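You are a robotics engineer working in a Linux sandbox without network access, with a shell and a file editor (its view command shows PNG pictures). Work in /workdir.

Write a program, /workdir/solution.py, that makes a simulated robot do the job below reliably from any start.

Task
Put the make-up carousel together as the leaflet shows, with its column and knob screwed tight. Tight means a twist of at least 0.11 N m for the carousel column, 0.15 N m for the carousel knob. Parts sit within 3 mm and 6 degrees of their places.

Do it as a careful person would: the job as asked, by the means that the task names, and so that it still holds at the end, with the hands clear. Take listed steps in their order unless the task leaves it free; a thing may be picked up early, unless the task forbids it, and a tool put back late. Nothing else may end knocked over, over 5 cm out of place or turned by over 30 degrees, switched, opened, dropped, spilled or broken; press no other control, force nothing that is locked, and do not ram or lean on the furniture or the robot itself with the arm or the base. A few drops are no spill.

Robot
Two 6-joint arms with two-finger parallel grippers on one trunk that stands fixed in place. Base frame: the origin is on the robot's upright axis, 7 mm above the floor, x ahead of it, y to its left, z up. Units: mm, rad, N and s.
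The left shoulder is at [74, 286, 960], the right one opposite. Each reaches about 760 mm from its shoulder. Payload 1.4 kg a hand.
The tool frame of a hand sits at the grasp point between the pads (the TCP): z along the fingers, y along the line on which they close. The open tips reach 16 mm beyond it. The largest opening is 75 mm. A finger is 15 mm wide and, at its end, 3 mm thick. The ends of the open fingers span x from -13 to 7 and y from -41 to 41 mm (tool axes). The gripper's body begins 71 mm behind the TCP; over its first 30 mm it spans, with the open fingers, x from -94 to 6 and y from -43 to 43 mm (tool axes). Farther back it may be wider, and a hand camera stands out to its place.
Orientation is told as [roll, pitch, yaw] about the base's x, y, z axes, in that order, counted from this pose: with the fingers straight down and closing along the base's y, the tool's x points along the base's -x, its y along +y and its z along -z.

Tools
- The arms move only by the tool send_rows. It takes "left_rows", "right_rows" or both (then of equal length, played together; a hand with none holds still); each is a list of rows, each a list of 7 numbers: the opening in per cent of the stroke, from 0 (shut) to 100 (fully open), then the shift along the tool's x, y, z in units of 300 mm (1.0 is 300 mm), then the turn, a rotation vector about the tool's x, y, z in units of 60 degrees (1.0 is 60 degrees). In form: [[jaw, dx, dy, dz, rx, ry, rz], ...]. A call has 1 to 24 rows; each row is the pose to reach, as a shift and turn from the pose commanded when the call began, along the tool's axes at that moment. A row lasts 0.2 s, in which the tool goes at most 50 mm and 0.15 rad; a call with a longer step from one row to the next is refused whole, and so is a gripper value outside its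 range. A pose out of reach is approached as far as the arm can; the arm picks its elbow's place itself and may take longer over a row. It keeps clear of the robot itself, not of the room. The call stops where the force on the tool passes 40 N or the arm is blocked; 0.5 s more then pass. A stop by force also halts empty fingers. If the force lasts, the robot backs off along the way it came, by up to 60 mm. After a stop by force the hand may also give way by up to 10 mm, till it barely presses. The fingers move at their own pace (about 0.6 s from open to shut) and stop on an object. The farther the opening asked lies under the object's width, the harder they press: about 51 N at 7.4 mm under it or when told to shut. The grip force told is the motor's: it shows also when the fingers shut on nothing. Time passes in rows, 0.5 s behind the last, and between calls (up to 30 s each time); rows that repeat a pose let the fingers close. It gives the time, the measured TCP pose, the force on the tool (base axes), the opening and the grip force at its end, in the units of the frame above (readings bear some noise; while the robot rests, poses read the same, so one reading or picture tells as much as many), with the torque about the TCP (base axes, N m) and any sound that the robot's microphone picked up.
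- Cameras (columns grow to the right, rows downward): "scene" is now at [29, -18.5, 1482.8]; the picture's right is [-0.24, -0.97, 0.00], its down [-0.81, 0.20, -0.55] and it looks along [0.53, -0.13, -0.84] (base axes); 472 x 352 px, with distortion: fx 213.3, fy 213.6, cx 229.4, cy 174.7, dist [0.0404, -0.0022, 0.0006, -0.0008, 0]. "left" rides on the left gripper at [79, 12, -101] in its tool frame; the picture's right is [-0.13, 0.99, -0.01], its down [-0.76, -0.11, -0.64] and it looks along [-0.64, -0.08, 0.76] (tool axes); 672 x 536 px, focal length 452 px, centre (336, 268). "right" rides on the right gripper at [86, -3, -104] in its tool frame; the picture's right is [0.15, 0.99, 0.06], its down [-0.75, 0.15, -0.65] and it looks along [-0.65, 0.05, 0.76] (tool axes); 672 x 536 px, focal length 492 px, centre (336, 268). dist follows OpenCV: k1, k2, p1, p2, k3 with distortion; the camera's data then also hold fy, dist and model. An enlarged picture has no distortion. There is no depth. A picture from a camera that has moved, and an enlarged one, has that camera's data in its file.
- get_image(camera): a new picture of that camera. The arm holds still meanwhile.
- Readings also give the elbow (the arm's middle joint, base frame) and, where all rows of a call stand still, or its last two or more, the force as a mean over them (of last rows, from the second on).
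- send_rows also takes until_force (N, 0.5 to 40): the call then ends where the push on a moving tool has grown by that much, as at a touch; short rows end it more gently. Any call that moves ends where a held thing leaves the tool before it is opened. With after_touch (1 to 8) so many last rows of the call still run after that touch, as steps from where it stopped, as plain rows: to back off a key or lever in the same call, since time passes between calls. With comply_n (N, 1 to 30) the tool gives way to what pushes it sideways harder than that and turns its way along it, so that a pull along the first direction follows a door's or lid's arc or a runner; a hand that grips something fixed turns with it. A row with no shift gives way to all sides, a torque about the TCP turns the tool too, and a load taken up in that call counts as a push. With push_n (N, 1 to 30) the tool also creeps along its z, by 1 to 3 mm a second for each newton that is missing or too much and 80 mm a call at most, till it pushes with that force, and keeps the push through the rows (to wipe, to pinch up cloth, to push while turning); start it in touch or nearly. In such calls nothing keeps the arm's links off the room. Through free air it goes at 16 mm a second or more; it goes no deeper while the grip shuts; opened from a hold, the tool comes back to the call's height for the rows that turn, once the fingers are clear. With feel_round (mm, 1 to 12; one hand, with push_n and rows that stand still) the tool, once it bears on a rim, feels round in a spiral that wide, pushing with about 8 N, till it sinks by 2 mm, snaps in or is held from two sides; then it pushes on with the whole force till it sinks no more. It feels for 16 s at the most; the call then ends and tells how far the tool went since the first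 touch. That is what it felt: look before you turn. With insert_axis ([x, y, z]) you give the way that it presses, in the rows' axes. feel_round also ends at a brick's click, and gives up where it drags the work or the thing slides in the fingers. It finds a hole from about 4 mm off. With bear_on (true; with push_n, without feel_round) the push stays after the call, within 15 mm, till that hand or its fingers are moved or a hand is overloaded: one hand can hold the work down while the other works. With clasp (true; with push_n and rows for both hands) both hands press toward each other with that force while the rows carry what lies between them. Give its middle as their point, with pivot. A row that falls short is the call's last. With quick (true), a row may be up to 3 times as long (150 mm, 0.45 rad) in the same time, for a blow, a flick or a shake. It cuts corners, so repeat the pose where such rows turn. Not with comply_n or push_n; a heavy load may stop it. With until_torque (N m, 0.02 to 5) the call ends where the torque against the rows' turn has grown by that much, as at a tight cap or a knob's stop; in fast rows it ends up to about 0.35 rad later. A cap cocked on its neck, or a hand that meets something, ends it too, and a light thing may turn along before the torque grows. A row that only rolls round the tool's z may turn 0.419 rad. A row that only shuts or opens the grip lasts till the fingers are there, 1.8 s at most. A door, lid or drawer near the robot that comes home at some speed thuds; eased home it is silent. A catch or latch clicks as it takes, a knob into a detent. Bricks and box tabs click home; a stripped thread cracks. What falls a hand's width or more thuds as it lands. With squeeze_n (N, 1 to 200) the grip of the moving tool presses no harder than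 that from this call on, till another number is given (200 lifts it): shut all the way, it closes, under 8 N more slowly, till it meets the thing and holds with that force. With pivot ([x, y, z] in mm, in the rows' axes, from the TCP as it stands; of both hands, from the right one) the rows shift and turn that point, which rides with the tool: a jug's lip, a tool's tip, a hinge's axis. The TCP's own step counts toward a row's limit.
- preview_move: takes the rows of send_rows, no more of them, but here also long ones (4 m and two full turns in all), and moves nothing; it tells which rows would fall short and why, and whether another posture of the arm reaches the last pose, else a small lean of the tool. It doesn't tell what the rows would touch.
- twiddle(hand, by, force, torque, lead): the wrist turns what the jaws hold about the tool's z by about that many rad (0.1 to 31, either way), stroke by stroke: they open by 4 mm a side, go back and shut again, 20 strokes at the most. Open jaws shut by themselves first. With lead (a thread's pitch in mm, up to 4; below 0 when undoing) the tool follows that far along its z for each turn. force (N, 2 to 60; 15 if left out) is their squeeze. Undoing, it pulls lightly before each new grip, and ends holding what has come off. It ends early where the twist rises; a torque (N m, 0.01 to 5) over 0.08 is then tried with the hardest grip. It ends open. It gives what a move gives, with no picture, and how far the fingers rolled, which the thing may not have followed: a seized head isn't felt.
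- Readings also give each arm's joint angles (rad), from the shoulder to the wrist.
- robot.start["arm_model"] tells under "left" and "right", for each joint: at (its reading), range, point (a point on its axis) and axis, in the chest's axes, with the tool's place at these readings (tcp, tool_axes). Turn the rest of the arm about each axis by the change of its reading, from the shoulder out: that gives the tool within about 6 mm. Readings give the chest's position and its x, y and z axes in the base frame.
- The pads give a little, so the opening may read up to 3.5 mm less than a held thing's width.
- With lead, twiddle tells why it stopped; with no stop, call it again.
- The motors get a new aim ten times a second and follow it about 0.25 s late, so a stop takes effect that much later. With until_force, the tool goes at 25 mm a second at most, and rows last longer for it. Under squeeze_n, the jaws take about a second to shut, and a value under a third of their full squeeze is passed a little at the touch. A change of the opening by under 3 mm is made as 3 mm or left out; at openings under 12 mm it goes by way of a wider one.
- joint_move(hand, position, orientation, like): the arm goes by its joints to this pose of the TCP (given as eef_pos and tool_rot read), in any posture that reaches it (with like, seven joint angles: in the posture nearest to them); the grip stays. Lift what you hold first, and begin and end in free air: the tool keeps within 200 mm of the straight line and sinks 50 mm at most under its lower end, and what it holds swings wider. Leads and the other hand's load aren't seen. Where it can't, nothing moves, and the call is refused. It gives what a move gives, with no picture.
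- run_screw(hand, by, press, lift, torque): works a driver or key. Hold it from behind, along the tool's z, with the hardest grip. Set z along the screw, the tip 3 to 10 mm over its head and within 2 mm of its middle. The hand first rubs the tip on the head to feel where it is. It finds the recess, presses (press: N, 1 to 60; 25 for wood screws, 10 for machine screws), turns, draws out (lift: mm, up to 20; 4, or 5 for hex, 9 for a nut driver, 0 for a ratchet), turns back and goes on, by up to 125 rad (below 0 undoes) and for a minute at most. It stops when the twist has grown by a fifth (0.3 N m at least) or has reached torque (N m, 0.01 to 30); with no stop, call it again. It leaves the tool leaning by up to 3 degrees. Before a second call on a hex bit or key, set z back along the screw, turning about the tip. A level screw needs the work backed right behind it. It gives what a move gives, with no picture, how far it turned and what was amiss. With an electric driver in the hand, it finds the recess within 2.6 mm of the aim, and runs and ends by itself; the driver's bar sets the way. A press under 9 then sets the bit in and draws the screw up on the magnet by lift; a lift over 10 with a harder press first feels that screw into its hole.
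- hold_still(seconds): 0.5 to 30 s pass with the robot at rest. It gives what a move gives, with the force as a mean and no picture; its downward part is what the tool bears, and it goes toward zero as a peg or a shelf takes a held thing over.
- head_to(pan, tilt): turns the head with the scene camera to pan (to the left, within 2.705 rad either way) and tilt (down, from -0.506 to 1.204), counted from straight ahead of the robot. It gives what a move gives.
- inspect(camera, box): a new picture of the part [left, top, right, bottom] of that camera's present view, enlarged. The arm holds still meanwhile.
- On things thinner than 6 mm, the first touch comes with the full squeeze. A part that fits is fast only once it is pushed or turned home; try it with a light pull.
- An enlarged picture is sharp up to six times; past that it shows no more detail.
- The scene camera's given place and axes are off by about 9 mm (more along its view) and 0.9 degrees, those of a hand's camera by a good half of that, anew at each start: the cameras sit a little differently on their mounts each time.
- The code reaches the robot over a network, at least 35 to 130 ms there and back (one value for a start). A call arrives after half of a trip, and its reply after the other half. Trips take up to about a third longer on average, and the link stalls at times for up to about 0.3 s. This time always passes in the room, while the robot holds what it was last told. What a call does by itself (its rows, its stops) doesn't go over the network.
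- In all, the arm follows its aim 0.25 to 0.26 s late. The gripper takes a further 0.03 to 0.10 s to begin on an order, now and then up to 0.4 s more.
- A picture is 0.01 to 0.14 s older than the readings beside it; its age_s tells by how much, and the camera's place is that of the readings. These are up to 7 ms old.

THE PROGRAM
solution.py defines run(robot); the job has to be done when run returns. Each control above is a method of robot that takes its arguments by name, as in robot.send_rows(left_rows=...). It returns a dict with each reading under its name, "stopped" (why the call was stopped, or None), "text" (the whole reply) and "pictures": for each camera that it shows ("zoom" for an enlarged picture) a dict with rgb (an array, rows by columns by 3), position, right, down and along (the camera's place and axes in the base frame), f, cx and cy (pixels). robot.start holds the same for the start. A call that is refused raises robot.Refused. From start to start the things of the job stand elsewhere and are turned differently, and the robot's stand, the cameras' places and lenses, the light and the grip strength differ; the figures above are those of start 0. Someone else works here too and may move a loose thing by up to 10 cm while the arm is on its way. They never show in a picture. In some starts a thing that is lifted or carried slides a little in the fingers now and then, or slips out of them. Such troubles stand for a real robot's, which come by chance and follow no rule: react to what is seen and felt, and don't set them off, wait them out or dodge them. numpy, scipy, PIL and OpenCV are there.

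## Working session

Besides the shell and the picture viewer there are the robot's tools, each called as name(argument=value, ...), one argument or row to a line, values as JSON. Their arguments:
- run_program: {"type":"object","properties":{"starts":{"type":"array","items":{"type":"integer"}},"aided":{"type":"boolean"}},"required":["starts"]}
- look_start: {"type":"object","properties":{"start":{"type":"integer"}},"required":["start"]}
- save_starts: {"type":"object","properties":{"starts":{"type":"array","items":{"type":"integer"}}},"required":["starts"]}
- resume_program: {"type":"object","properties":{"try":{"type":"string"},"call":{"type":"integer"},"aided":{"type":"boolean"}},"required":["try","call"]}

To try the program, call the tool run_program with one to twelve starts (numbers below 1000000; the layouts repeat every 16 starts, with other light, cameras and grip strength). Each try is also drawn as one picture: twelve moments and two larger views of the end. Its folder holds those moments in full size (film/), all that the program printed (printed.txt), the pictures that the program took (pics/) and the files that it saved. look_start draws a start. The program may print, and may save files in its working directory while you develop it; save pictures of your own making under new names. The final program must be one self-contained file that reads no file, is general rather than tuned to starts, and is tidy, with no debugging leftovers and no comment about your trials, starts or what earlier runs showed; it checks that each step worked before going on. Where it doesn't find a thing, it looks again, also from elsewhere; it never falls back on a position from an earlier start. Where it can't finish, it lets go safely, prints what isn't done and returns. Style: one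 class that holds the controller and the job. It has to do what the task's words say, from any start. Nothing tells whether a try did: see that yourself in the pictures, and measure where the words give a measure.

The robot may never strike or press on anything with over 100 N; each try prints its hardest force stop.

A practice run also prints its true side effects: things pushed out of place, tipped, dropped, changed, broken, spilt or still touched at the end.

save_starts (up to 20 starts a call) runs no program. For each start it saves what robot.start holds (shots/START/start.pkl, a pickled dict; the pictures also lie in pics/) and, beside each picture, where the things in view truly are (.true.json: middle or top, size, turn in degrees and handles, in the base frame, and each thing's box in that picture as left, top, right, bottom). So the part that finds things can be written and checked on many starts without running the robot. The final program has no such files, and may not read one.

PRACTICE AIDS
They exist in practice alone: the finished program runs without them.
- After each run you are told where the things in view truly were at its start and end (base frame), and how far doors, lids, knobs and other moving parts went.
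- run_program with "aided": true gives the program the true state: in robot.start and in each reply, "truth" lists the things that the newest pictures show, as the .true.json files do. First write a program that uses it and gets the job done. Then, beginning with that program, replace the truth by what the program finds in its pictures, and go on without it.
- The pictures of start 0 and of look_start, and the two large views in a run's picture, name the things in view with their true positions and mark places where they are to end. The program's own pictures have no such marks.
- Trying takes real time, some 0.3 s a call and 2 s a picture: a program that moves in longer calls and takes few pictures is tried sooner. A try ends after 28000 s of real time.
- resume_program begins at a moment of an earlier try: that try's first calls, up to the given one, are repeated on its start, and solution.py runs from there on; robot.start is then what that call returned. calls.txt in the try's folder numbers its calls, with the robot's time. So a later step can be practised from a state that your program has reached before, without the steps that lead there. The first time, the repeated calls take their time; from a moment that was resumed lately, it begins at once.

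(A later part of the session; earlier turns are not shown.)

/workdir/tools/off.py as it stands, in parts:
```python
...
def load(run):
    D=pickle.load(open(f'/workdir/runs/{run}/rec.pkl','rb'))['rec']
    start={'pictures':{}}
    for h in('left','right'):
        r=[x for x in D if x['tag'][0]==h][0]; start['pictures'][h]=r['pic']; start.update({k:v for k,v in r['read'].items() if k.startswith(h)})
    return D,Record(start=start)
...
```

```bash
cd /workdir && cat src/c_estimate.py
```

```text
# ---------------------------------------------------------------- the job

TABLE, SCALE, HEAD = 0, 1, slice(2, 8)
GOOD_FIT, SURE_FIT = 0.41, 0.46
NUDGED = (4, 4, 0.3, 0.005, 0.005, 0.1)
SLIPPED = (4, 0.3, 4, 0.03, 0.15, 0.03)


class CarouselJob:
    """The estimate of the world, the control of both arms and the job's steps."""

    def __init__(self, robot):
        self.robot = robot
        self.random = np.random.default_rng(0)
        self.state = np.array([738.0, 1.0, 0, 0, 0, 0, 0, 0])
        self.covariance = np.diag([10, 0.05, 5, 5, 8, 0.01, 0.01, 0.01]) ** 2
        self.arms = [self.make_arm("left", 1), self.make_arm("right", -1)]
        self.parts = [Record(kind=kind, shape=shape, pose=None, parent=None, arm=None,
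                             fitted=False, marked=True, slot=self.add_states(np.zeros(6)))
                      for kind, shape in SHAPES.items() for _ in range(COUNTS.get(kind, 1))]
        self.foot, self.ring, self.lower, self.column, self.upper, self.knob = (
            part for part in self.parts if part.kind not in COUNTS)
        self.overview = self.table_room = self.free_room = None
        self.note(robot.start)

    # ------------------------------------------------------------ the estimate

    @property
    def scale(self):
        return self.state[SCALE]

    def add_states(self, spreads):
        first = len(self.state)
        self.state = np.pad(self.state, (0, len(spreads)))
        self.covariance = np.pad(self.covariance, (0, len(spreads)))
        self.covariance[first:, first:] = np.diag(spreads) ** 2
        return slice(first, len(self.state))

    def make_arm(self, name, side):
        base, read = shift(60, side * 300, 960), read_pose(self.robot.start, name)
        return Record(name=name, side=side, base=base, read=read, aim=read,
                      joints=joints_for(base, read), directions=np.zeros(6),
                      opening=STROKE, jaw=STROKE,
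                      mount=inverse(read) @ camera_pose(self.robot.start["pictures"][name]),
                      mount_slot=self.add_states([3.3, 3.3, 4.5, 0.006, 0.006, 0.006]),
                      error_slot=self.add_states(np.ones(JOINT_ERRORS.size + len(BUILD_ERRORS))),
                      drift_slot=self.add_states(DRIFT))

    def note(self, reply):
        """Take in the readings that a call gave."""
        self.reply = reply
        for arm in self.arms:
            arm.opening = reply[arm.name + "_grip_width"]
            self.note_pose(arm, read_pose(reply, arm.name))

    def note_pose(self, arm, read):
        joints = joints_for(arm.base, read)
        change = joints - arm.joints
        arm.read, arm.joints = read, joints
        arm.directions = np.clip(arm.directions + change / 0.003, -1, 1)
        arm.frames = joint_frames(arm.base, joints)
        arm.twists = error_twists(arm.frames, joints, arm.directions)
        # What the error model leaves over is new at every posture.
        kept, slot = np.exp(-length(change) / 0.5), arm.drift_slot
        self.state[slot] *= kept
        self.covariance[slot] *= kept
        self.covariance[:, slot] *= kept
        self.unsettle(arm, np.sqrt(1 - kept ** 2))

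    def floor(self):
        """The base frame in the world, and the slopes of its twist by the state."""
        slopes = np.zeros((6, len(self.state)))
        slopes[2, TABLE] = -1
        return shift(z=-self.state[TABLE]), slopes

    def corrected(self, pose, slopes, slot):
        """A pose and its slopes, after the twist that the state holds in a slot."""
        pose = pose @ motion(self.state[slot])
        slopes[:, slot] += adjoint(pose)
        return pose, slopes

    def locate_hand(self, arm):
        error, slopes = self.floor()
        for twists, step in zip(arm.twists, motion(arm.twists @ self.state[arm.error_slot])):
            slopes[:, arm.error_slot] += adjoint(error) @ twists
            error = error @ step
        return self.corrected(error @ arm.read, slopes, arm.drift_slot)

    def locate_camera(self, view):
        if view.arm:
            hand, slopes = self.locate_hand(view.arm)
            return self.corrected(hand @ view.arm.mount, slopes, view.arm.mount_slot)
        floor, slopes = self.floor()
        return self.corrected(floor @ view.given, slopes, HEAD)

    def locate_carrier(self, part):
        if part.arm:
            return self.locate_hand(part.arm)
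        if part.parent:
            return self.locate(part.parent)
        return np.eye(4), np.zeros((6, len(self.state)))

    def locate(self, part):
        carrier, slopes = self.locate_carrier(part)
        return self.corrected(carrier @ part.pose, slopes, part.slot)

    def where(self, part):
        return self.locate(part)[0]

    def hand(self, arm):
        return self.locate_hand(arm)[0]

    def loosen(self, part, spreads, frame=None):
        """Allow for a motion of the part, given in a frame (level axes if none)."""
        pose = self.where(part)
        frame = shift(*self.middle(part)) if frame is None else frame
        root = adjoint(inverse(pose) @ frame) * spreads
        self.covariance[part.slot, part.slot] += root @ root.T

    def middle(self, part):
        return self.where(part)[:3] @ (0, 0, part.shape.height * self.scale / 2, 1)

    def put(self, part, pose, spreads, parent=None, arm=None, frame=None, kept=(0,) * 6):
        """Set a part's pose in the world and what carries it from now on.

        What is known of the twist components that are marked in kept is carried
        over. These and the new spreads are in the frame (level axes if none).
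        """
        slopes = self.locate(part)[1] if any(kept) else 0
        part.parent, part.arm = parent, arm
        carrier, carrier_slopes = self.locate_carrier(part)
        part.pose = inverse(carrier) @ pose
        frame = shift(*self.middle(part)) if frame is None else frame
        rows = ((adjoint(inverse(pose) @ frame) * kept) @ adjoint(inverse(frame))
                @ (slopes - carrier_slopes))
        self.covariance[part.slot] = rows @ self.covariance
        self.covariance[:, part.slot] = self.covariance @ rows.T
        self.loosen(part, spreads, frame)

    def spread(self, slopes, blur):
        return slopes @ self.covariance @ slopes.T + np.diag(blur ** 2)

    def update(self, fit):
        """Take a fitted outline into the estimate."""
        cross = self.covariance @ fit.slopes.T
        gain = cross @ np.linalg.inv(np.eye(7) + fit.information @ self.spread(fit.slopes, fit.blur))
        self.state += gain @ fit.pull
        self.covariance -= gain @ fit.information @ cross.T
        self.covariance = (self.covariance + self.covariance.T) / 2
        for part in self.known():
            part.pose = part.pose @ motion(self.state[part.slot])
            self.state[part.slot] = 0

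    def known(self):
        return [part for part in self.parts if part.pose is not None]

    def in_holder(self, part):
        return part.kind == "divider" and not (part.arm or part.parent) and part.pose[2, 2] > 0.7

    def robot_balls(self, arm):
        """Balls that fill an arm and its hand, in the world."""
        return np.r_[move_balls(self.hand(arm), hand_balls(arm.opening, arm.mount[:3, 3])),
                     move_balls(self.floor()[0], arm_balls(arm.frames))]

    # ------------------------------------------------------------ seeing

    def view_from(self, picture, arm=None):
        """A view, with what stands in the way of sight at this moment."""
        view = make_view(picture, arm)
        if arm:
            self.note_pose(arm, view.given @ inverse(arm.mount))
        view.balls = move_balls(inverse(self.locate_camera(view)[0]),
                                np.vstack([self.robot_balls(each) for each in self.arms]))
        return view

    def hand_view(self, arm):
        return self.view_from(self.robot.get_image(camera=arm.name)["pictures"][arm.name], arm)

    def in_sight(self, view, part, pose, seen, points):
        """Which points of a part can be seen; pose is in the world, seen in the camera."""
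        local = apply(seen, points)
        shown = in_picture(view, project(view, local)) & (local[:, 2] > 40)
        if not shown.any():
            return shown
        eye = inverse(seen)[:3, 3]
        shown &= ~hidden_by_part(part.shape, points / self.scale, eye / self.scale, -0.4)
        shown &= ~hidden_by_balls(view.balls, local, np.zeros(3))
        line = unit(local.mean(0))
        size = length(local - local.mean(0)).max()
        for other in self.known():
            if other is part:
                continue
            frame = inverse(pose) @ self.where(other)
            middle = (seen @ frame)[:3] @ (0, 0, other.shape.height / 2, 1)
            reach = size + 1.1 * np.hypot(other.shape.radius, other.shape.height / 2)
            if length(middle - line * (middle @ line)) < reach:
                both = apply(inverse(frame), np.r_[points, [eye]]) / self.scale
                shown &= ~hidden_by_part(other.shape, both[:-1], both[-1], 0)
        return shown

    def visible_edges(self, view, part, pose, seen):
        edges = outline(part.shape, inverse(seen)[:3, 3] / self.scale, part.marked) * self.scale
        if self.in_holder(part):
            edges = edges[edges[:, 2] > 12]
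        return edges[self.in_sight(view, part, pose, seen, edges[:, :3])]

    def fit(self, view, part, sighted=False):
        """Fit a part's outline near where it is expected; None if it isn't in sight.

        A part that was just sighted in this view keeps to its place in it.
        """
        camera, camera_slopes = self.locate_camera(view)
        pose, slopes = self.locate(part)
        seen = inverse(camera) @ pose
        slopes = np.r_[adjoint(inverse(pose)) @ (slopes - camera_slopes),
                       np.eye(1, len(self.state), SCALE) / self.scale]
        blur = 0.1 * np.r_[1, 1, 1, np.full(4, 1 / part.shape.radius)]
        spread = 1.5 * self.spread(slopes, 4 * blur)
        if sighted:
            across = np.c_[np.cross(unit(inverse(seen)[:3, 3]), np.eye(3)), np.zeros((3, 4))]
            spread = np.linalg.inv(np.linalg.inv(spread) + across.T @ across / 3 ** 2)
        fit = fit_outline(view, lambda at: self.visible_edges(view, part, pose, at),
                          seen, spread, self.random)
        if fit:
            fit.slopes, fit.blur = slopes, blur
        return fit

    def surprise(self, fit):
        """The square of how far a fit would move the estimate, in standard deviations."""
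        spread = self.spread(fit.slopes, fit.blur)
        pull = np.linalg.solve(np.eye(7) + fit.information @ spread, fit.pull)
        return pull @ spread @ pull

    def observe(self, view, part, moved=NUDGED, frame=None):
        """Look for a part where it is expected, then as far off as it may have moved.

        True if it is there, False if it isn't, None if the view can't tell.
        """
        fit = self.fit(view, part)
        if not fit or len(fit.edges) < np.clip(len(part.shape.edges) / 5, 35, 90):
            return None
        if fit.score < SURE_FIT + 0.05:
            before = self.covariance.copy()
            self.loosen(part, moved, frame)
            second = self.fit(view, part)
            self.covariance = before
            if second and second.score > fit.score + 0.05 and len(second.edges) >= 35:
                fit = second
        if fit.score < GOOD_FIT:
            return False
        for share in (0.1, 0.3, 1, 3):
            if self.surprise(fit) > 16:
                self.loosen(part, np.multiply(moved, share), frame)
                if view.arm:
                    self.unsettle(view.arm, 1)
        self.update(fit)
        return True

    def unsettle(self, arm, amount):
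        """Allow for more of the tool's twist that its readings don't show."""
        self.covariance[arm.drift_slot, arm.drift_slot] += np.diag(amount * DRIFT) ** 2

    def observe_fingers(self, view):
        """Learn how a hand's camera sits from the outline of its own fingers."""
        arm = view.arm
        mount = arm.mount @ motion(self.state[arm.mount_slot])
        edges = []
        for side in (1, -1):
            pad_shows = side * mount[1, 3] < arm.opening / 2 - 8
            for corners in [FINGER_OUTSIDE] + [FINGER_BACK] * int(pad_shows):
                corners = (corners + (0, arm.opening / 2, 0)) * (1, side, 1)
                edges += [segment_edge(a, b, 2) for a, b in zip(corners, corners[1:])]
        edges = np.vstack(edges)
        slopes = np.zeros((7, len(self.state)))
        slopes[:6, arm.mount_slot] = -adjoint(mount)
        blur = np.array([0.2, 0.1, 0.2, 0.005, 0.005, 0.005, 0.004])
        fit = fit_outline(
            view, lambda seen: edges[in_picture(view, project(view, apply(seen, edges[:, :3])), 45)],
            inverse(mount), self.spread(slopes, blur), self.random)
        if not fit or fit.score < GOOD_FIT:
            return False
        fit.slopes, fit.blur = slopes, blur
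        self.update(fit)
        return True

    def enlarged(self, bearing, focal):
        """An enlarged picture of the head camera, round a bearing (right, down)."""
        lens = self.robot.start["pictures"]["scene"]
        size = np.array(lens["rgb"].shape[1::-1])
        square = np.dot(bearing, bearing)
        k1, k2 = lens.get("dist", (0, 0))[:2]
        middle = (lens["cx"], lens["cy"]) + (1 + k1 * square + k2 * square ** 2) * lens["f"] * bearing
        half = size / 2 * lens["f"] / focal
        middle = np.clip(middle, half, size - half)
        box = np.r_[middle - half, middle + half].round(2).tolist()
        return self.robot.inspect(camera="scene", box=box)["pictures"]["zoom"]

    def head_view(self, point):
        """A close view of a point from the head."""
        local = inverse(self.locate_camera(self.overview)[0])[:3] @ np.r_[point, 1]
        return self.view_from(self.enlarged(local[:2] / local[2], 1300))

    def table_view(self):
        """A sharp view of the whole table, pieced together from enlarged pictures."""
        focal, size = 850, np.array([1340, 670])
        whole = np.zeros((*size[::-1], 3), np.uint8)
        for bearing in itertools.product((-0.52, 0.52, 0), (-0.1925, 0.1925)):
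            tile = self.enlarged(np.array(bearing), focal)
            ratio = focal / tile["f"]
            offset = size / 2 - 0.5 - ratio * (np.array([tile["cx"], tile["cy"]]) - 0.5)
            cv2.warpAffine(np.asarray(tile["rgb"], np.uint8), np.c_[np.eye(2) * ratio, offset],
                           size.tolist(), whole, borderMode=cv2.BORDER_TRANSPARENT)
        return self.view_from(dict(tile, rgb=whole, f=focal, cx=size[0] / 2, cy=size[1] / 2))

    # ------------------------------------------------------------ finding

    def view_tints(self, view):
        """The tints of a view's pixels, counted from the table's."""
        x, y = grid(np.arange(420, 740, 10), np.arange(-500, 200, 10))
        pixels = project(view, apply(inverse(self.locate_camera(view)[0]), np.c_[x, y, 0 * x]))
        pixels = np.r_[pixels[in_picture(view, pixels)], [view.size / 3]]
        tint = tints(view.image)
        return tint - np.median(sample(tint, pixels[None])[0], axis=0)

    def map_table(self, view):
        """Map how far each spot lies from the table's rim and from foreign things."""
        pixels = project(view, apply(inverse(self.locate_camera(view)[0]), MAP_POINTS))
        tint = self.view_tints(view)
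        bare = sample(has_colour("table", tint).astype(np.float32), pixels) > 0.5
        lit = bare & (sample(tint, pixels)[..., 0] > -0.5)
        _, labels, sizes, _ = cv2.connectedComponentsWithStats(
            cv2.erode(lit.astype(np.uint8), np.ones((5, 5))))
        largest = labels == 1 + sizes[1:, cv2.CC_STAT_AREA].argmax()
        table = cv2.fillConvexPoly(np.zeros(bare.shape, np.uint8),
                                   cv2.convexHull(cv2.findNonZero(largest.astype(np.uint8))), 1)
        self.table_room = MAP_CELL * cv2.distanceTransform(table, cv2.DIST_L2, 5)
        foreign = table & ~bare & (sample(self.unexplained(view), pixels) > 0.5)
        foreign = cv2.morphologyEx(foreign, cv2.MORPH_OPEN, np.ones((3, 3)))
        self.free_room = MAP_CELL * cv2.distanceTransform(1 - foreign, cv2.DIST_L2, 5)

    def rest_poses(self, part, usual=True):
        """The usual, or else the unusual, ways for a part to rest on the table."""
        shape, yaws = part.shape, turn("z", np.arange(36) * 10 * DEG)
        centred = shift(z=-shape.height * self.scale / 2)
        standing = np.eye(4)[None]
        lying = yaws @ shift(z=shape.radius * self.scale) @ turn("y", 90 * DEG) @ centred
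        if part.kind == "divider":
            return (turn("z", np.arange(36) * 5 * DEG) @ shift(z=8 * self.scale) if usual
                    else yaws[:18] @ shift(z=1.5 * self.scale) @ turn("x", 90 * DEG) @ centred)
        if shape.colour == "gold":
            return lying if usual else standing
        return lying if part.kind == "cup" and not usual else standing

    def likely_poses(self, view, part, rests, tint, fresh):
        """The places on the table where a part's colour and outline match best."""
        camera = inverse(self.locate_camera(view)[0])
        coloured = has_colour(part.shape.colour, tint).astype(np.float32)
        density = cv2.blur(coloured * fresh, (25, 25))
        border = edge_directions(cv2.merge([cv2.GaussianBlur(30 * coloured, (0, 0), 1)] * 3))
        view = Record(**{**vars(view),
                         "fields": {0: (edge_field(view, 0) + border) * fresh[..., None]}})
        dx, dy = grid(*[np.arange(-51, 52, 3.0)] * 2)
        height = (rests[0] @ (0, 0, part.shape.height * 0.8, 1))[2]
        poses, scores = [np.zeros((0, 4, 4))], [[]]
        for x, y in zip(*grid(np.arange(290, 900, 105), np.arange(-680, 640, 105))):
            pixels = project(view, apply(camera, np.c_[x + dx, y + dy, height + 0 * dx]))
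            near = sample(density, pixels[None])[0] > 0.1
            near &= on_map(self.table_room, np.c_[x + dx, y + dy]) > 0
            for rest in rests if near.any() else ():
                eye = inverse(camera @ shift(x, y) @ rest)[:3, 3] / self.scale
                edges = outline(part.shape, eye, part.shape.fold <= 2)
                edges = thinned(edges[~hidden_by_part(part.shape, edges[:, :3], eye, -0.4)], 48)
                trial = shift(x + dx[near], y + dy[near]) @ rest
                match = edge_match(view, edges * self.scale, camera @ trial, 1.5)
                best = np.argsort(-match)[:40]
                poses.append(trial[best])
                scores.append(match[best])
        poses = np.vstack(poses)[np.argsort(-np.concatenate(scores))]
        chosen = []
        while len(poses) and len(chosen) < 8 + COUNTS.get(part.kind, 0):
            chosen.append(poses[0])
            poses = poses[length(poses[:, :3, 3] - poses[0, :3, 3]) > 11]
        return chosen

    def unexplained(self, view):
        """A mask of the pixels that show none of the known parts."""
        camera = inverse(self.locate_camera(view)[0])
        mask = np.ones(view.image.shape[:2], np.float32)
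        for part in self.known():
            for piece in part.shape.pieces:
                points = apply(camera @ self.where(part), piece * self.scale)
                if points[:, 2].min() > 20:
                    hull = cv2.convexHull(project(view, points).round().astype(np.int32))
                    cv2.fillConvexPoly(mask, hull, 0)
        return cv2.erode(mask, np.ones((3, 3)))

    def looks_right(self, view, part, fit, tint, fresh):
        """Whether a fitted part covers fresh pixels of its colour, with the table round it."""
        shape = part.shape
        around = apply(inverse(self.where(part)) @ shift(*self.middle(part)[:2]),
                       circle_edge(max(shape.radius, shape.height / 2) + 22, 0)[:, :3])
        for colour, points, share in ((shape.colour, shape.inside * self.scale, 0.25),
                                      ("table", around, 0.2)):
            pixels = project(view, apply(fit.pose, points))[None]
            counted = sample(fresh, pixels) > 0.5
            if counted.mean() < 0.2 or has_colour(colour, sample(tint, pixels)[counted]).mean() < share:
                return False
        return True

    def overlaps(self, part):
        """Whether a part, where it is thought to be, would run into another."""
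        points = apply(self.where(part), part.shape.inside * self.scale)
        return any(self.distance(other, points).min() < (6 if part.kind == "divider" else -0.5)
                   for other in self.known() if other is not part)

    def distance(self, part, points):
        """Signed distance of points in the world from a part."""
        local = apply(inverse(self.where(part)), points) / self.scale
        return distance_to(part.shape, local) * self.scale

    def find(self, view, kind, usual=True):
        """Search a view of the table for the lost parts of one kind."""
        lost = [part for part in self.parts if part.kind == kind and part.pose is None]
        if not lost:
            return
        tint, fresh = self.view_tints(view), self.unexplained(view)
        lean = 0.03 if kind in ("divider", "knob", "column") else 0.001

        def attempt(part, pose):
            part.marked = part.shape.fold <= 2
            self.put(part, pose, (3, 3, 20 * lean, lean, lean, 4 * lean))
            fit = None if self.overlaps(part) else self.fit(view, part, sighted=True)
            good = fit and fit.score > SURE_FIT and self.looks_right(view, part, fit, tint, fresh)
            part.pose = None
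            return fit if good else None

        poses = self.likely_poses(view, lost[0], self.rest_poses(lost[0], usual), tint, fresh)
        fits = [(attempt(lost[0], pose), pose) for pose in poses]
        fits = sorted((pair for pair in fits if pair[0]),
                      key=lambda pair: (0.3 - pair[0].score) * np.sqrt(len(pair[0].edges)))
        wanted = len(lost)
        for first, pose in fits:
            fit = lost and first.score > fits[0][0].score - 0.1 and attempt(lost[0], pose)
            if fit:
                part = lost.pop(0)
                self.put(part, pose, (200, 200, 20 * lean, lean, lean, 20 * lean))
                self.update(fit)
                if part.shape.fold > 2:
                    self.observe_turn(view, part)
                fresh = self.unexplained(view)
        if len(lost) < wanted:
            self.find(view, kind, usual)

    def observe_turn(self, view, part):
        """Find how a tier is turned, from scratch, by its ribs or seats."""
        pose, shape = self.where(part), part.shape
        seen = inverse(self.locate_camera(view)[0]) @ pose
        fine = turn("z", np.arange(-5, 5, 0.5) * DEG)
        turns, scores = [], []
        for coarse in turn("z", (np.arange(0, 360 / shape.fold, 10) + 5 - 180 / shape.fold) * DEG):
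            marks = shape.edges[:shape.marks] * self.scale
            marks = marks[self.in_sight(view, part, pose @ coarse, seen @ coarse, marks[:, :3])]
            if len(marks) > 12:
                turns += list(coarse @ fine)
                scores += list(edge_match(view, marks, seen @ coarse @ fine, 0.7))
        if turns:
            part.marked = True
            self.put(part, pose @ turns[np.argmax(scores)], (0.5, 0.5, 0, 0, 0, 0.02),
                     part.parent, part.arm, pose, kept=(1, 1, 1, 1, 1, 0))
        return self.observe(view, part)
```

```bash
cd /workdir && cat solution.py && cat tools/off.py tools/ed.py build.sh && cat tools/t1.py tools/t2.py && cat runs/009_start10/log.txt | tail -40
```

```text
import sys; sys.path.insert(0,'/workdir/tools')
from xlib import *
import core
def run(robot):
    x=X(robot); x.park(); h='right'; base=core.shift(60,-300,960); rng=np.random.default_rng(1); L=[]
    def T(p,R): M=np.eye(4);M[:3,:3]=R;M[:3,3]=p; return M
    def rec(tag): L.append((tag,core.joints_for(base,T(*x.cmd[h])),core.joints_for(base,T(*x.pose(h))),x.r['right_force'],x.r['time_s'],x.r['right_wrist_torque']))
    for p,R in (([400,-50,900],ori(30,10)),([560,-50,900],ori(30,35,0,60))):
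        x.go(h,p,R); rec('far'); q0=L[-1][1]; q=q0.copy()
        for k in range(40):
            q=q0+(q-q0)*.8+rng.normal(size=6)*[.003,.003,.004,.006,.006,.006]
            M=core.joint_frames(base,q)[-1]; x.go(h,M[:3,3],M[:3,:3]); rec('step')
            if k%10==9: x.go(h,extra=3); rec('wait')
    z=robot.start['truth'][0]['foot_top_z'][0]
    x.go(h,[410,-80,z+120],ori(30,0),jaw=0); x.go(h,[410,-80,z+30])
    for d in list(range(28,2,-2))+list(range(4,30,2)):
        x.go(h,[410,-80,z+d],extra=1); rec('press'); x.log(d,x.pose(h)[0]-[410,-80,z],x.r['right_force'])
    pickle.dump(L,open('L.pkl','wb'))
"""offline helpers on recorded data"""
import os; os.environ['OMP_NUM_THREADS']=os.environ['OPENBLAS_NUM_THREADS']='1'
import sys,pickle,time; sys.path.insert(0,'/workdir/tools')
from core import *
import core
cv2.setNumThreads(1)
np.set_printoptions(precision=2,suppress=True,linewidth=170)
NAMES={'carousel foot':'foot','ball ring':'ring','lower carousel tier':'lower tier','carousel divider':'divider','upper carousel tier':'upper tier','brush cup':'cup','carousel column':'column','carousel knob':'knob'}
def load(run):
    D=pickle.load(open(f'/workdir/runs/{run}/rec.pkl','rb'))['rec']
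    start={'pictures':{}}
    for h in('left','right'):
        r=[x for x in D if x['tag'][0]==h][0]; start['pictures'][h]=r['pic']; start.update({k:v for k,v in r['read'].items() if k.startswith(h)})
    return D,Record(start=start)
def overlay(job,view,parts=None,sc=1.5,col=(0,255,0)):
    img=cv2.resize(view.image.clip(0,255).astype(np.uint8),None,fx=sc,fy=sc,interpolation=cv2.INTER_CUBIC)
    C=inverse(job.locate_camera(view)[0])
    for p in parts or job.known():
        T=job.where(p); e=job.visible_edges(view,p,T,C@T)
        for q in project(view,apply(C@T,e[:,:3])): cv2.circle(img,tuple(np.round((q+.5)*sc*8-4).astype(int)),7,col,-1,cv2.LINE_AA,3)
    return img
def save(name,ims,cols=2):
    h=max(i.shape[0] for i in ims);w=max(i.shape[1] for i in ims)
    M=np.zeros((h*((len(ims)+cols-1)//cols),w*cols,3),np.uint8)
    for k,i in enumerate(ims): M[k//cols*h:k//cols*h+i.shape[0],k%cols*w:k%cols*w+i.shape[1]]=i
    cv2.imwrite(name,M[...,::-1])
def surveyed(run):
    D,robot=load(run); job=CarouselJob(robot)
    tiles=[x for x in D if x['tag']==('zoom','tile')]; job.note(tiles[0]['read'])
    it=iter([tiles[k] for k in (0,1,4,5,2,3)]); job.enlarged=lambda *a: next(it)['pic']
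    v=job.overview=job.table_view(); job.map_table(v)
    for kind in ('lower tier','upper tier','foot','cup','divider','column','knob','ring'):
        job.find(v,kind)
    return D,job,v
def errors(job,truth,off=0):
    out=[]
    for p in job.parts:
        if p.pose is None: out.append([np.nan]*3); continue
        m=job.middle(p)+[0,0,job.state[0]]
        c=np.array([t['centre'] for t in truth if NAMES.get(t['name'])==p.kind]+[[0,0,0]]); out.append(m-c[length(c-m+off).argmin()])
    return np.array(out)
RUNS=[f'007_start{s}' for s in (1,2,3,4,6,7,8,9,10,11,12,14)]
def aligned(job,truth):
    E=errors(job,truth); E=errors(job,truth,np.nanmedian(E,0)); k=~np.isnan(E[:,0]); E=E[k]; X=np.array([job.middle(p) for p in job.known()]); w=np.ones(len(E))
    for it in range(8):
        X=X-w@X/w.sum(); E=E-w@E/w.sum(); t=np.cross(UP,X); E=E-t*(w@(t*E).sum(1))/(w@(t*t).sum(1)); w=1/(1+length(E)**2)
    return E
"""tiny edit helper: sub(file, old, new)"""
import glob
def sub(old,new,count=1):
    hits=[f for f in glob.glob('/workdir/src/[a-z]_*.py') if old in open(f).read()]
    assert len(hits)==1,(len(hits),old[:80])
    s=open(hits[0]).read(); assert count==0 or s.count(old)==count,(s.count(old),old[:80])
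    open(hits[0],'w').write(s.replace(old,new))
def redef(name,new):
    """replace a whole function/method by name"""
    import re
    for f in glob.glob('/workdir/src/[a-z]_*.py'):
        L=open(f).read().split('\n')
        for i,l in enumerate(L):
            m=re.match(r'( *)def '+name+r'\(',l)
            if m and len(m.group(1))<=4:
                ind=len(m.group(1)); j=i+1
                while j<len(L) and (not L[j].strip() or len(L[j])-len(L[j].lstrip())>ind): j+=1
                if new.strip():
                    while not L[j-1].strip(): j-=1
                L[i:j]=new.strip('\n').split('\n') if new.strip() else []
                open(f,'w').write('\n'.join(L)); return
    raise KeyError(name)
#!/bin/sh
cd /workdir && cat src/[a-z]_*.py > tools/core.py && python -m py_compile tools/core.py
from off import *
from multiprocessing import Pool
def f(run):
    t=time.time(); D,job,v=surveyed(run); t=time.time()-t
    E=errors(job,D[0]['truth']); m=np.nanmedian(E,0); E=errors(job,D[0]['truth'],m)
    s=f"{run[9:]} {t:.1f}s s={job.scale:.3f}/{D[0]['truth'][0]['size'][0]/144:.3f} "+' '.join(f"{p.kind[:3]}:"+('--' if p.pose is None else f"{job.fit(v,p).score*100:.0f}/{length(e-m):.0f}") for p,e in zip(job.parts,E))
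    save(f'/workdir/tmp/s{run[9:]}.png',[overlay(job,v,sc=1.4)],1)
    return s
if __name__=='__main__':
    for s in Pool(2).map(f,RUNS): print(s)
from off import *
from multiprocessing import Pool
def f(run,dump=True):
    D,job,v=surveyed(run); out=[]; t=time.time(); views=[]
    for r in D:
        if r['tag'][0] not in('left','right'): continue
        arm=job.arms[r['tag'][0]=='right']; job.note(r['read']); v=job.view_from(r['pic'],arm)
        s=''
        if r['tag'][1].startswith('jaw'):
            s='F' if job.observe_fingers(v) else 'f'
            if r['tag'][1]!='jaw 100': out.append(s); continue
        C=inverse(job.locate_camera(v)[0])
        ps=sorted(job.known(),key=lambda p:-len(job.visible_edges(v,p,job.where(p),C@job.where(p)))*(p.kind!='divider'))
        seen=[]
        for p in ps:
            o=job.observe(v,p)
            if o is not None: s+=p.kind[0].upper() if o else p.kind[0]
            if o: seen.append(job.parts.index(p) if 0 else [id(q) for q in job.parts].index(id(p)))
        out.append(s or '-')
        views.append(dict(i=[id(x) for x in D].index(id(r)),cam=job.locate_camera(v)[0],seen=seen,scale=job.scale))
    E=errors(job,D[0]['truth']); m=np.nanmedian(E,0)
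    pickle.dump((views,job.state,job.covariance,[p.pose for p in job.parts]),open(f'/workdir/tmp/{run}.ekf','wb'))
    return f"{run[9:]} {time.time()-t:.0f}s s={job.scale:.3f}/{D[0]['truth'][0]['size'][0]/144:.3f} {m} {np.sort(length(aligned(job,D[0]["truth"])))[[7,-2,-1]]} "+' '.join(o for o in out if o!=o.upper())
if __name__=='__main__':
    for s in Pool(2).map(f,[r for r in RUNS if len(sys.argv)<2 or r[9:] in sys.argv]): print(s)
28 [ 1.6  1.9 32.5] [-0.3, 0.6, 0.7]
26 [ 1.   1.6 29.8] [0.1, -0.5, -0.1]
24 [ 1.1  1.5 27.9] [0.1, 0.1, 1.6]
22 [ 0.4  1.3 25.3] [-4.2, -1.9, 1.1]
20 [ 1.   1.3 23.8] [0.1, 0.7, 0.5]
18 [ 0.2  0.9 21.2] [-1.4, -0.7, 1.2]
16 [ 0.9  1.  19.9] [-0.7, 0.5, 0.3]
14 [ 0.4  1.4 16.5] [-3.0, -2.6, 3.4]
12 [ 0.5  0.8 16.5] [-1.2, -0.4, 3.0]
10 [ 0.8  0.9 16.3] [-1.2, -1.6, 2.7]
8 [ 1.3  1.  16.4] [0.1, 1.6, 2.2]
6 [ 1.   1.3 16.2] [-0.8, -1.1, 3.4]
4 [ 1.   1.3 16. ] [-1.3, -0.9, 2.8]
4 [ 1.   1.3 16.1] [-1.4, -1.0, 3.9]
6 [ 1.1  1.2 16.3] [0.0, -0.3, 3.2]
8 [ 0.9  1.1 16.5] [-2.1, -0.7, 3.7]
10 [ 0.8  1.3 16.6] [-0.5, -0.5, 3.1]
12 [ 0.8  1.1 16.8] [-0.5, -0.5, 2.3]
14 [ 0.6  1.2 17. ] [1.3, 2.5, 1.3]
16 [ 0.4  1.1 17. ] [0.6, -0.4, 0.4]
18 [ 0.4  1.  17.2] [0.6, -0.4, 0.4]
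20 [-0.5  0.4 17.7] [1.0, -0.2, 0.6]
22 [-1.1 -0.7 17.9] [0.0, -0.2, -1.3]
24 [-1.5 -0.8 19.3] [-0.1, -0.4, -0.5]
26 [-1.1 -0.5 21.3] [0.9, 1.0, -1.2]
28 [-1.3 -0.7 23.3] [0.8, 0.8, 0.4]
```

View /workdir/start0/pics/000_scene.png

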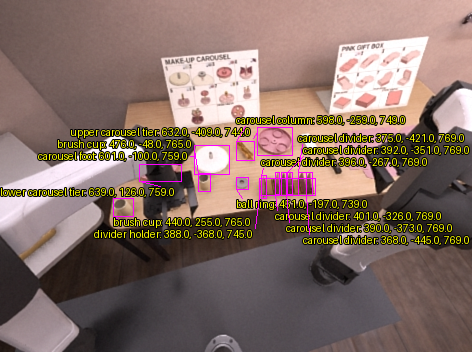

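```bash
cd /workdir && cat > tmp/st.py <<'E'
import pickle,numpy as np
np.set_printoptions(precision=1,suppress=True,linewidth=200)
for s in (10,26):
    L=pickle.load(open(f'runs/009_start{s}/L.pkl','rb'))
    print(s)
    prev=None
    for i,l in enumerate(L):
        if prev is not None and (i<30 or l[0]=='press' or 45<i<60) and s==10:
            print(l[0][:2],'dcmd',1000*(l[1]-prev[1]),'dread',1000*(l[2]-prev[2]),'err',1000*(l[1]-l[2]),round(l[4]-prev[4],2))
        prev=l
    for a,b in((1,45),(46,90)):
        E=np.array([l[1]-l[2] for l in L[a:b]])*1000
        print('min',E.min(0),'max',E.max(0))
E
python tmp/st.py
```

```text
10
st dcmd [ 1.   2.5  1.3 -7.8  5.4  2.7] dread [-0.2 -0.   2.8 -6.3  4.4 -0.2] err [  0.4  13.7 -21.1  17.4   0.8  -3.2] 0.8
st dcmd [-1.8  1.3  1.2  3.3 -0.9  2.7] dread [-0.6  6.1 -4.6  7.4 -1.1 -0.4] err [ -0.9   8.8 -15.3  13.3   0.9  -0.1] 0.7
st dcmd [-2.1 -1.2 -2.4  4.5 -0.7 -2.8] dread [-1.3  0.8 -2.1  3.2 -0.5 -1.3] err [ -1.6   6.8 -15.7  14.6   0.7  -1.6] 0.8
st dcmd [-1.8 -1.3  0.  -1.7  7.   5.5] dread [-2.9 -0.3 -7.1  8.   5.5  3.1] err [-0.5  5.9 -8.6  4.9  2.2  0.8] 0.7
st dcmd [-7.2 -5.9 -0.7 -2.2 -0.9 -0.3] dread [-1.6  0.1 -3.8 -0.1  1.9  2.3] err [-6.  -0.1 -5.5  2.8 -0.5 -1.8] 0.8
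st dcmd [ 8.7 -2.4 -1.4 13.   1.9  2.4] dread [ 5.9 -0.3  2.5  4.6 -2.  -0.9] err [-3.3 -2.2 -9.4 11.2  3.3  1.6] 0.9
st dcmd [-0.9 -3.5  1.1 -1.2 -9.7 -6.1] dread [ 0.2 -1.1 -3.4  6.4 -0.9 -3.7] err [-4.3 -4.6 -4.9  3.6 -5.5 -0.8] 0.8
st dcmd [ 0.6 -0.7 -0.2 -1.  -0.2 -3.9] dread [-2.9  0.2  2.1 -2.3 -0.1 -0.9] err [-0.9 -5.6 -7.2  4.9 -5.6 -3.8] 0.7
st dcmd [ 2.5  4.9  1.5 -6.3  4.  -3.1] dread [ 1.1  1.6 -1.8 -2.9 -0.7 -5.9] err [ 0.5 -2.2 -3.9  1.5 -0.9 -1. ] 0.8
st dcmd [ 2.8 -1.9  3.6 -0.3 -8.7 -1.3] dread [ 1.1 -0.8  0.2  1.2 -5.1  0.1] err [ 2.2 -3.3 -0.5  0.1 -4.5 -2.4] 0.7
wa dcmd [0. 0. 0. 0. 0. 0.] dread [ 0.4  0.3 -0.5  0.4  2.1  0.4] err [ 1.8 -3.7  0.  -0.3 -6.6 -2.9] 1.3
st dcmd [-0.2  2.5 -4.7 -6.7  1.7 -2. ] dread [ 1.4  0.1 -2.2 -3.  -0.9 -2.6] err [ 0.2 -1.3 -2.5 -4.  -3.9 -2.2] 0.9
st dcmd [ 0.4  3.4 -6.4  2.8  7.6 -0.6] dread [ 0.1 -0.6 -3.8 -0.2  4.5  0.1] err [ 0.4  2.8 -5.1 -1.  -0.8 -2.8] 0.7
st dcmd [-2.8  2.7  2.5  6.1 -3.4 -7.6] dread [-2.1  0.1  2.2  1.2 -4.7 -7. ] err [-0.3  5.4 -4.9  3.9  0.4 -3.4] 0.8
st dcmd [ -0.2  -1.4   4.1   0.7 -10.4  -4.3] dread [ 1.2 -0.1 -0.6  0.7 -0.1 -0.8] err [-1.7  4.1 -0.3  3.8 -9.8 -6.9] 0.7
st dcmd [ 2.8  2.3 -2.4 -0.6  4.1  6.5] dread [ 1.8  1.1  0.6 -0.7 -0.1 -0.2] err [-0.7  5.3 -3.3  3.9 -5.6 -0.3] 0.8
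st dcmd [  2.3   0.5   0.2  -2.1   7.  -11.1] dread [-2.4  0.4  0.2 -0.3  3.4 -3.3] err [ 4.   5.4 -3.2  2.1 -2.  -8. ] 0.7
st dcmd [-1.2 -0.2 -5.1  1.9 -4.7  9.8] dread [ 1.6  1.7 -0.8 -2.4 -5.3 -2.4] err [ 1.1  3.4 -7.5  6.4 -1.4  4.1] 0.8
st dcmd [-1.   1.7  6.5  1.8 -5.1 -6.4] dread [-0.7  2.2 -4.4  9.  -1.9 -1.5] err [ 0.8  2.9  3.3 -0.7 -4.5 -0.7] 0.7
st dcmd [ 4.9 -1.  -2.4  0.   0.   9.1] dread [ 3.1 -0.7  2.8 -0.9  2.1  1.1] err [ 2.6  2.7 -1.9  0.2 -6.6  7.2] 0.7
st dcmd [-1.3 -0.4 -2.1  2.  -5.   6.1] dread [-3.9  1.  -0.4 -3.1 -5.   9.9] err [ 5.3  1.3 -3.6  5.2 -6.6  3.5] 0.8
wa dcmd [0. 0. 0. 0. 0. 0.] dread [ 2.3 -1.2 -1.7  4.2 -6.5 -1.6] err [ 2.9  2.4 -2.   1.  -0.1  5.1] 1.3
st dcmd [ 3.5 -4.9 -8.7  2.5 17.5 -5.1] dread [ 5.1  2.1 -7.5  2.  16.8  2. ] err [ 1.3 -4.6 -3.1  1.5  0.6 -2. ] 0.8
st dcmd [-5.6  2.4 -0.4 -4.8 -3.4  5.1] dread [ 0.6 -1.4 -1.4 -4.2  1.   1.4] err [-4.8 -0.8 -2.2  0.9 -3.8  1.7] 0.9
st dcmd [-1.9  1.   2.3 -5.8 -2.5 -4.8] dread [-3.9  1.9 -7.9  2.8 -1.7  0.1] err [-2.8 -1.8  8.  -7.7 -4.7 -3.2] 0.8
st dcmd [-0.3 -3.4 -1.8  9.1 -0.4  1.5] dread [-0.7  0.1 -1.3  1.3  0.2  1.3] err [-2.4 -5.2  7.5  0.1 -5.3 -2.9] 0.7
st dcmd [ 1.3 -0.6  2.   1.1  1.7 -5.4] dread [-0.4 -1.9  7.9  1.7 -4.1 -7.2] err [-0.7 -3.9  1.6 -0.4  0.4 -1.1] 0.7
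st dcmd [ 2.  -1.  -1.7 -7.1 -2.7 12.4] dread [ 3.7 -0.7  0.4 -4.5  1.6 11.4] err [-2.4 -4.2 -0.4 -3.  -3.9 -0.2] 0.8
st dcmd [-4.4  1.4 -5.7 -0.3  5.6 -1.3] dread [ -1.   -1.1 -13.7   3.    3.2  -0.2] err [-5.9 -1.7  7.6 -6.3 -1.6 -1.2] 0.7
st dcmd [ 0.3 -0.5  0.8 -9.6 10.9 -3.6] dread [ -0.2   0.9   7.8 -17.8   4.7  -6.7] err [-2.7  8.4 -9.8  8.8  1.8 -4.5] 0.8
st dcmd [-4.7  2.  -1.6  3.9 -4.2  0.4] dread [-4.3  3.5 -5.6 10.3 -0.1 -2.8] err [-3.1  6.9 -5.8  2.4 -2.4 -1.4] 0.7
st dcmd [ 1.6 -2.5  2.9 -1.7 -6.6  1.1] dread [ 1.   1.7  3.8 -3.  -6.   1.3] err [-2.5  2.6 -6.7  3.7 -2.9 -1.6] 1.0
st dcmd [  1.9  -0.5  -3.9   5.2 -10.6  -5.8] dread [ 1.5 -1.1 -0.4 -1.9 -8.3 -3. ] err [ -2.    3.3 -10.2  10.8  -5.2  -4.4] 0.7
st dcmd [ 0.3 -3.8  0.5  0.1  7.5 -3.9] dread [-2.9 -1.6 -3.8 10.9  3.4 -7.9] err [ 1.1  1.1 -6.   0.  -1.1 -0.4] 1.0
st dcmd [-1.8  2.1 -9.6 19.  -3.6 -2. ] dread [-0.1  1.3 -6.  10.8 -1.6 -1.1] err [-0.5  1.9 -9.5  8.2 -3.2 -1.3] 0.7
st dcmd [ 3.1  0.5 -4.9  0.4  6.4  0.1] dread [ 3.8 -1.6 -7.4  5.1  4.2  0.9] err [-1.3  4.1 -7.1  3.5 -0.9 -2.2] 0.8
st dcmd [-1.   2.  -0.5 -0.8  1.2 -1.3] dread [-2.7  2.6 -2.1 -0.1  0.3 -1.1] err [ 0.5  3.5 -5.5  2.8 -0.1 -2.4] 0.7
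st dcmd [-4.1 -0.5 -0.2  2.7  0.6  7.7] dread [-1.1 -1.5 -0.1  0.8 -0.4  2.6] err [-2.6  4.4 -5.6  4.7  1.   2.7] 0.8
st dcmd [ 1.3  1.   0.2  0.2 10.4 -0.4] dread [ 1.6  1.7 -2.3  1.9  7.4  2. ] err [-2.9  3.8 -3.1  3.   3.9  0.4] 0.7
wa dcmd [0. 0. 0. 0. 0. 0.] dread [ 0.2  0.2 -0.4  0.2  0.1  0.1] err [-3.   3.5 -2.7  2.8  3.8  0.2] 1.3
st dcmd [-1.2 -0.4  1.3 -8.1 -1.6 -0.2] dread [-0.4  2.2 -9.3  3.7  1.8 -0.3] err [-3.8  1.   8.  -9.   0.4  0.4] 0.8
st dcmd [ 5.2  0.1  4.3  3.5 -3.9 10.2] dread [-1.5 -1.6  4.5 -4.2 -4.1  6.5] err [ 2.9  2.7  7.7 -1.3  0.7  4.1] 0.9
st dcmd [-2.1 -2.3  0.7 -3.6 -9.7 -0.7] dread [ 2.5  1.7  4.  -4.4 -3.4  2. ] err [-1.7 -1.3  4.4 -0.6 -5.6  1.4] 0.8
pr dcmd [  18.2  218.2   33.6  353.   -18.8 1080.6] dread [  22.   209.7   30.4  361.5  -15.4 1072.9] err [-4.3 10.2  2.3 -1.6 -5.3  3.1] 4.7
pr dcmd [ 0.   3.8  1.5 -5.3  0.   0. ] dread [ 0.1  4.5  3.7 -6.1 -0.1  0.1] err [-4.4  9.5  0.1 -0.8 -5.3  3. ] 0.9
pr dcmd [ 0.   3.8  1.4 -5.3  0.   0. ] dread [-0.3  5.7 -2.2 -1.5 -0.1 -0.3] err [-4.1  7.7  3.7 -4.6 -5.2  3.3] 0.9
pr dcmd [ 0.   3.9  1.4 -5.2  0.   0. ] dread [ 0.4  4.3  3.6 -5.9 -0.1  0.4] err [-4.5  7.3  1.5 -3.9 -5.2  2.9] 1.0
pr dcmd [ 0.   3.9  1.3 -5.2  0.   0. ] dread [-0.7  0.8  4.3 -9.1  0.1  0.3] err [-3.8 10.3 -1.5 -0.  -5.3  2.6] 0.9
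pr dcmd [ 0.   3.9  1.2 -5.2  0.   0. ] dread [ 0.2  7.6 -2.1  0.5 -0.2 -0.8] err [-4.   6.7  1.9 -5.7 -5.1  3.4] 1.0
pr dcmd [ 0.   4.   1.2 -5.1  0.   0. ] dread [-0.6  1.   3.1 -8.1  0.1 -0.6] err [-3.4  9.6 -0.  -2.7 -5.2  4. ] 0.9
pr dcmd [ 0.   4.   1.1 -5.1  0.   0. ] dread [ 1.3  8.9 -1.6 -4.3 -0.1  1.3] err [-4.7  4.7  2.7 -3.6 -5.1  2.7] 1.0
pr dcmd [ 0.   4.1  1.  -5.1  0.   0. ] dread [-1.4 -2.8  5.2 -4.4  0.1  0.6] err [-3.3 11.6 -1.5 -4.3 -5.2  2.1] 0.9
pr dcmd [ 0.   4.1  1.  -5.   0.   0. ] dread [-0.2  1.5 -2.1  0.6 -0.  -0.2] err [ -3.1  14.2   1.6 -10.   -5.2   2.3] 1.0
pr dcmd [ 0.   4.1  0.9 -5.   0.   0. ] dread [-0.4  0.6 -1.8  0.2  0.  -0.4] err [ -2.8  17.7   4.3 -15.2  -5.2   2.6] 0.9
pr dcmd [ 0.   4.2  0.8 -5.   0.   0. ] dread [ 0.9  0.   0.8 -0.8  0.   0.9] err [ -3.7  21.8   4.3 -19.3  -5.2   1.7] 1.0
pr dcmd [ 0.   4.2  0.8 -5.   0.   0. ] dread [ 0.   0.4  0.1 -0.5  0.   0. ] err [ -3.7  25.6   5.  -23.8  -5.2   1.7] 0.9
pr dcmd [0. 0. 0. 0. 0. 0.] dread [ 0.  -0.2 -0.1  0.3  0.   0. ] err [ -3.7  25.8   5.  -24.   -5.2   1.7] 1.0
pr dcmd [ 0.  -4.2 -0.8  5.   0.   0. ] dread [-0.3 -0.3 -0.3  0.6 -0.  -0.3] err [ -3.4  21.9   4.6 -19.7  -5.2   2. ] 0.9
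pr dcmd [ 0.  -4.2 -0.8  5.   0.   0. ] dread [ 0.4  0.8 -2.   3.3  0.9  0.4] err [ -3.8  17.    5.8 -18.   -6.2   1.6] 0.9
pr dcmd [ 0.  -4.1 -0.9  5.   0.   0. ] dread [ 0.5 -0.1 -0.2  0.3  0.   0.5] err [ -4.2  13.    5.1 -13.3  -6.2   1.2] 1.0
pr dcmd [ 0.  -4.1 -1.   5.   0.   0. ] dread [-0.4 -0.8  0.7  0.1 -0.  -0.4] err [-3.9  9.7  3.5 -8.4 -6.2  1.5] 0.9
pr dcmd [ 0.  -4.1 -1.   5.1  0.   0. ] dread [ 0.5 -0.8  0.7  0.1 -0.  -0.5] err [-4.4  6.5  1.8 -3.4 -6.2  2. ] 1.0
pr dcmd [ 0.  -4.  -1.1  5.1  0.   0. ] dread [ 0.   0.2 -0.1  1.  -0.   0. ] err [-4.4  2.3  0.8  0.7 -6.1  2. ] 0.9
pr dcmd [ 0.  -4.  -1.2  5.1  0.   0. ] dread [-0.2 -0.6  0.3  0.3 -0.  -0.2] err [-4.2 -1.1 -0.7  5.6 -6.1  2.2] 1.0
pr dcmd [ 0.  -3.9 -1.2  5.2  0.   0. ] dread [ 0.3 -1.1  0.6  4.5  0.9  0.3] err [-4.5 -4.  -2.5  6.3 -7.   1.9] 0.9
pr dcmd [ 0.  -3.9 -1.3  5.2  0.   0. ] dread [-1.5  0.4 -0.8  5.3 -0.2 -0.5] err [-3.  -8.3 -3.   6.2 -6.8  2.4] 1.0
pr dcmd [ 0.  -3.9 -1.4  5.2  0.   0. ] dread [ 0.2 -0.3 -4.9  9.2 -0.1  0.2] err [ -3.2 -11.9   0.5   2.2  -6.7   2.2] 0.9
pr dcmd [ 0.  -3.8 -1.4  5.3  0.   0. ] dread [ 0.1 -6.   2.   0.   0.1  0.1] err [-3.4 -9.8 -2.9  7.5 -6.8  2. ] 0.9
pr dcmd [ 0.  -3.8 -1.5  5.3  0.   0. ] dread [-0.2 -2.9 -2.8  7.7 -0.1 -0.2] err [ -3.2 -10.6  -1.7   5.1  -6.8   2.2] 1.0
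min [ -7.9  -7.9 -21.1  -7.7  -9.8  -8. ] max [ 5.3 13.7  9.  17.4  3.3  7.2]
min [ -5.5  -4.6 -10.2 -11.7  -9.9  -8.5] max [ 3.   8.4  8.9 10.8  5.8  5.9]
26
min [ -7.6  -9.  -10.3  -7.9  -7.   -9.2] max [ 3.3 11.2  6.9  8.6  6.   7.4]
min [ -6.1  -7.1  -5.2 -12.5  -9.8  -5.8] max [ 2.9  7.9 10.   6.8  5.2  5.4]
```

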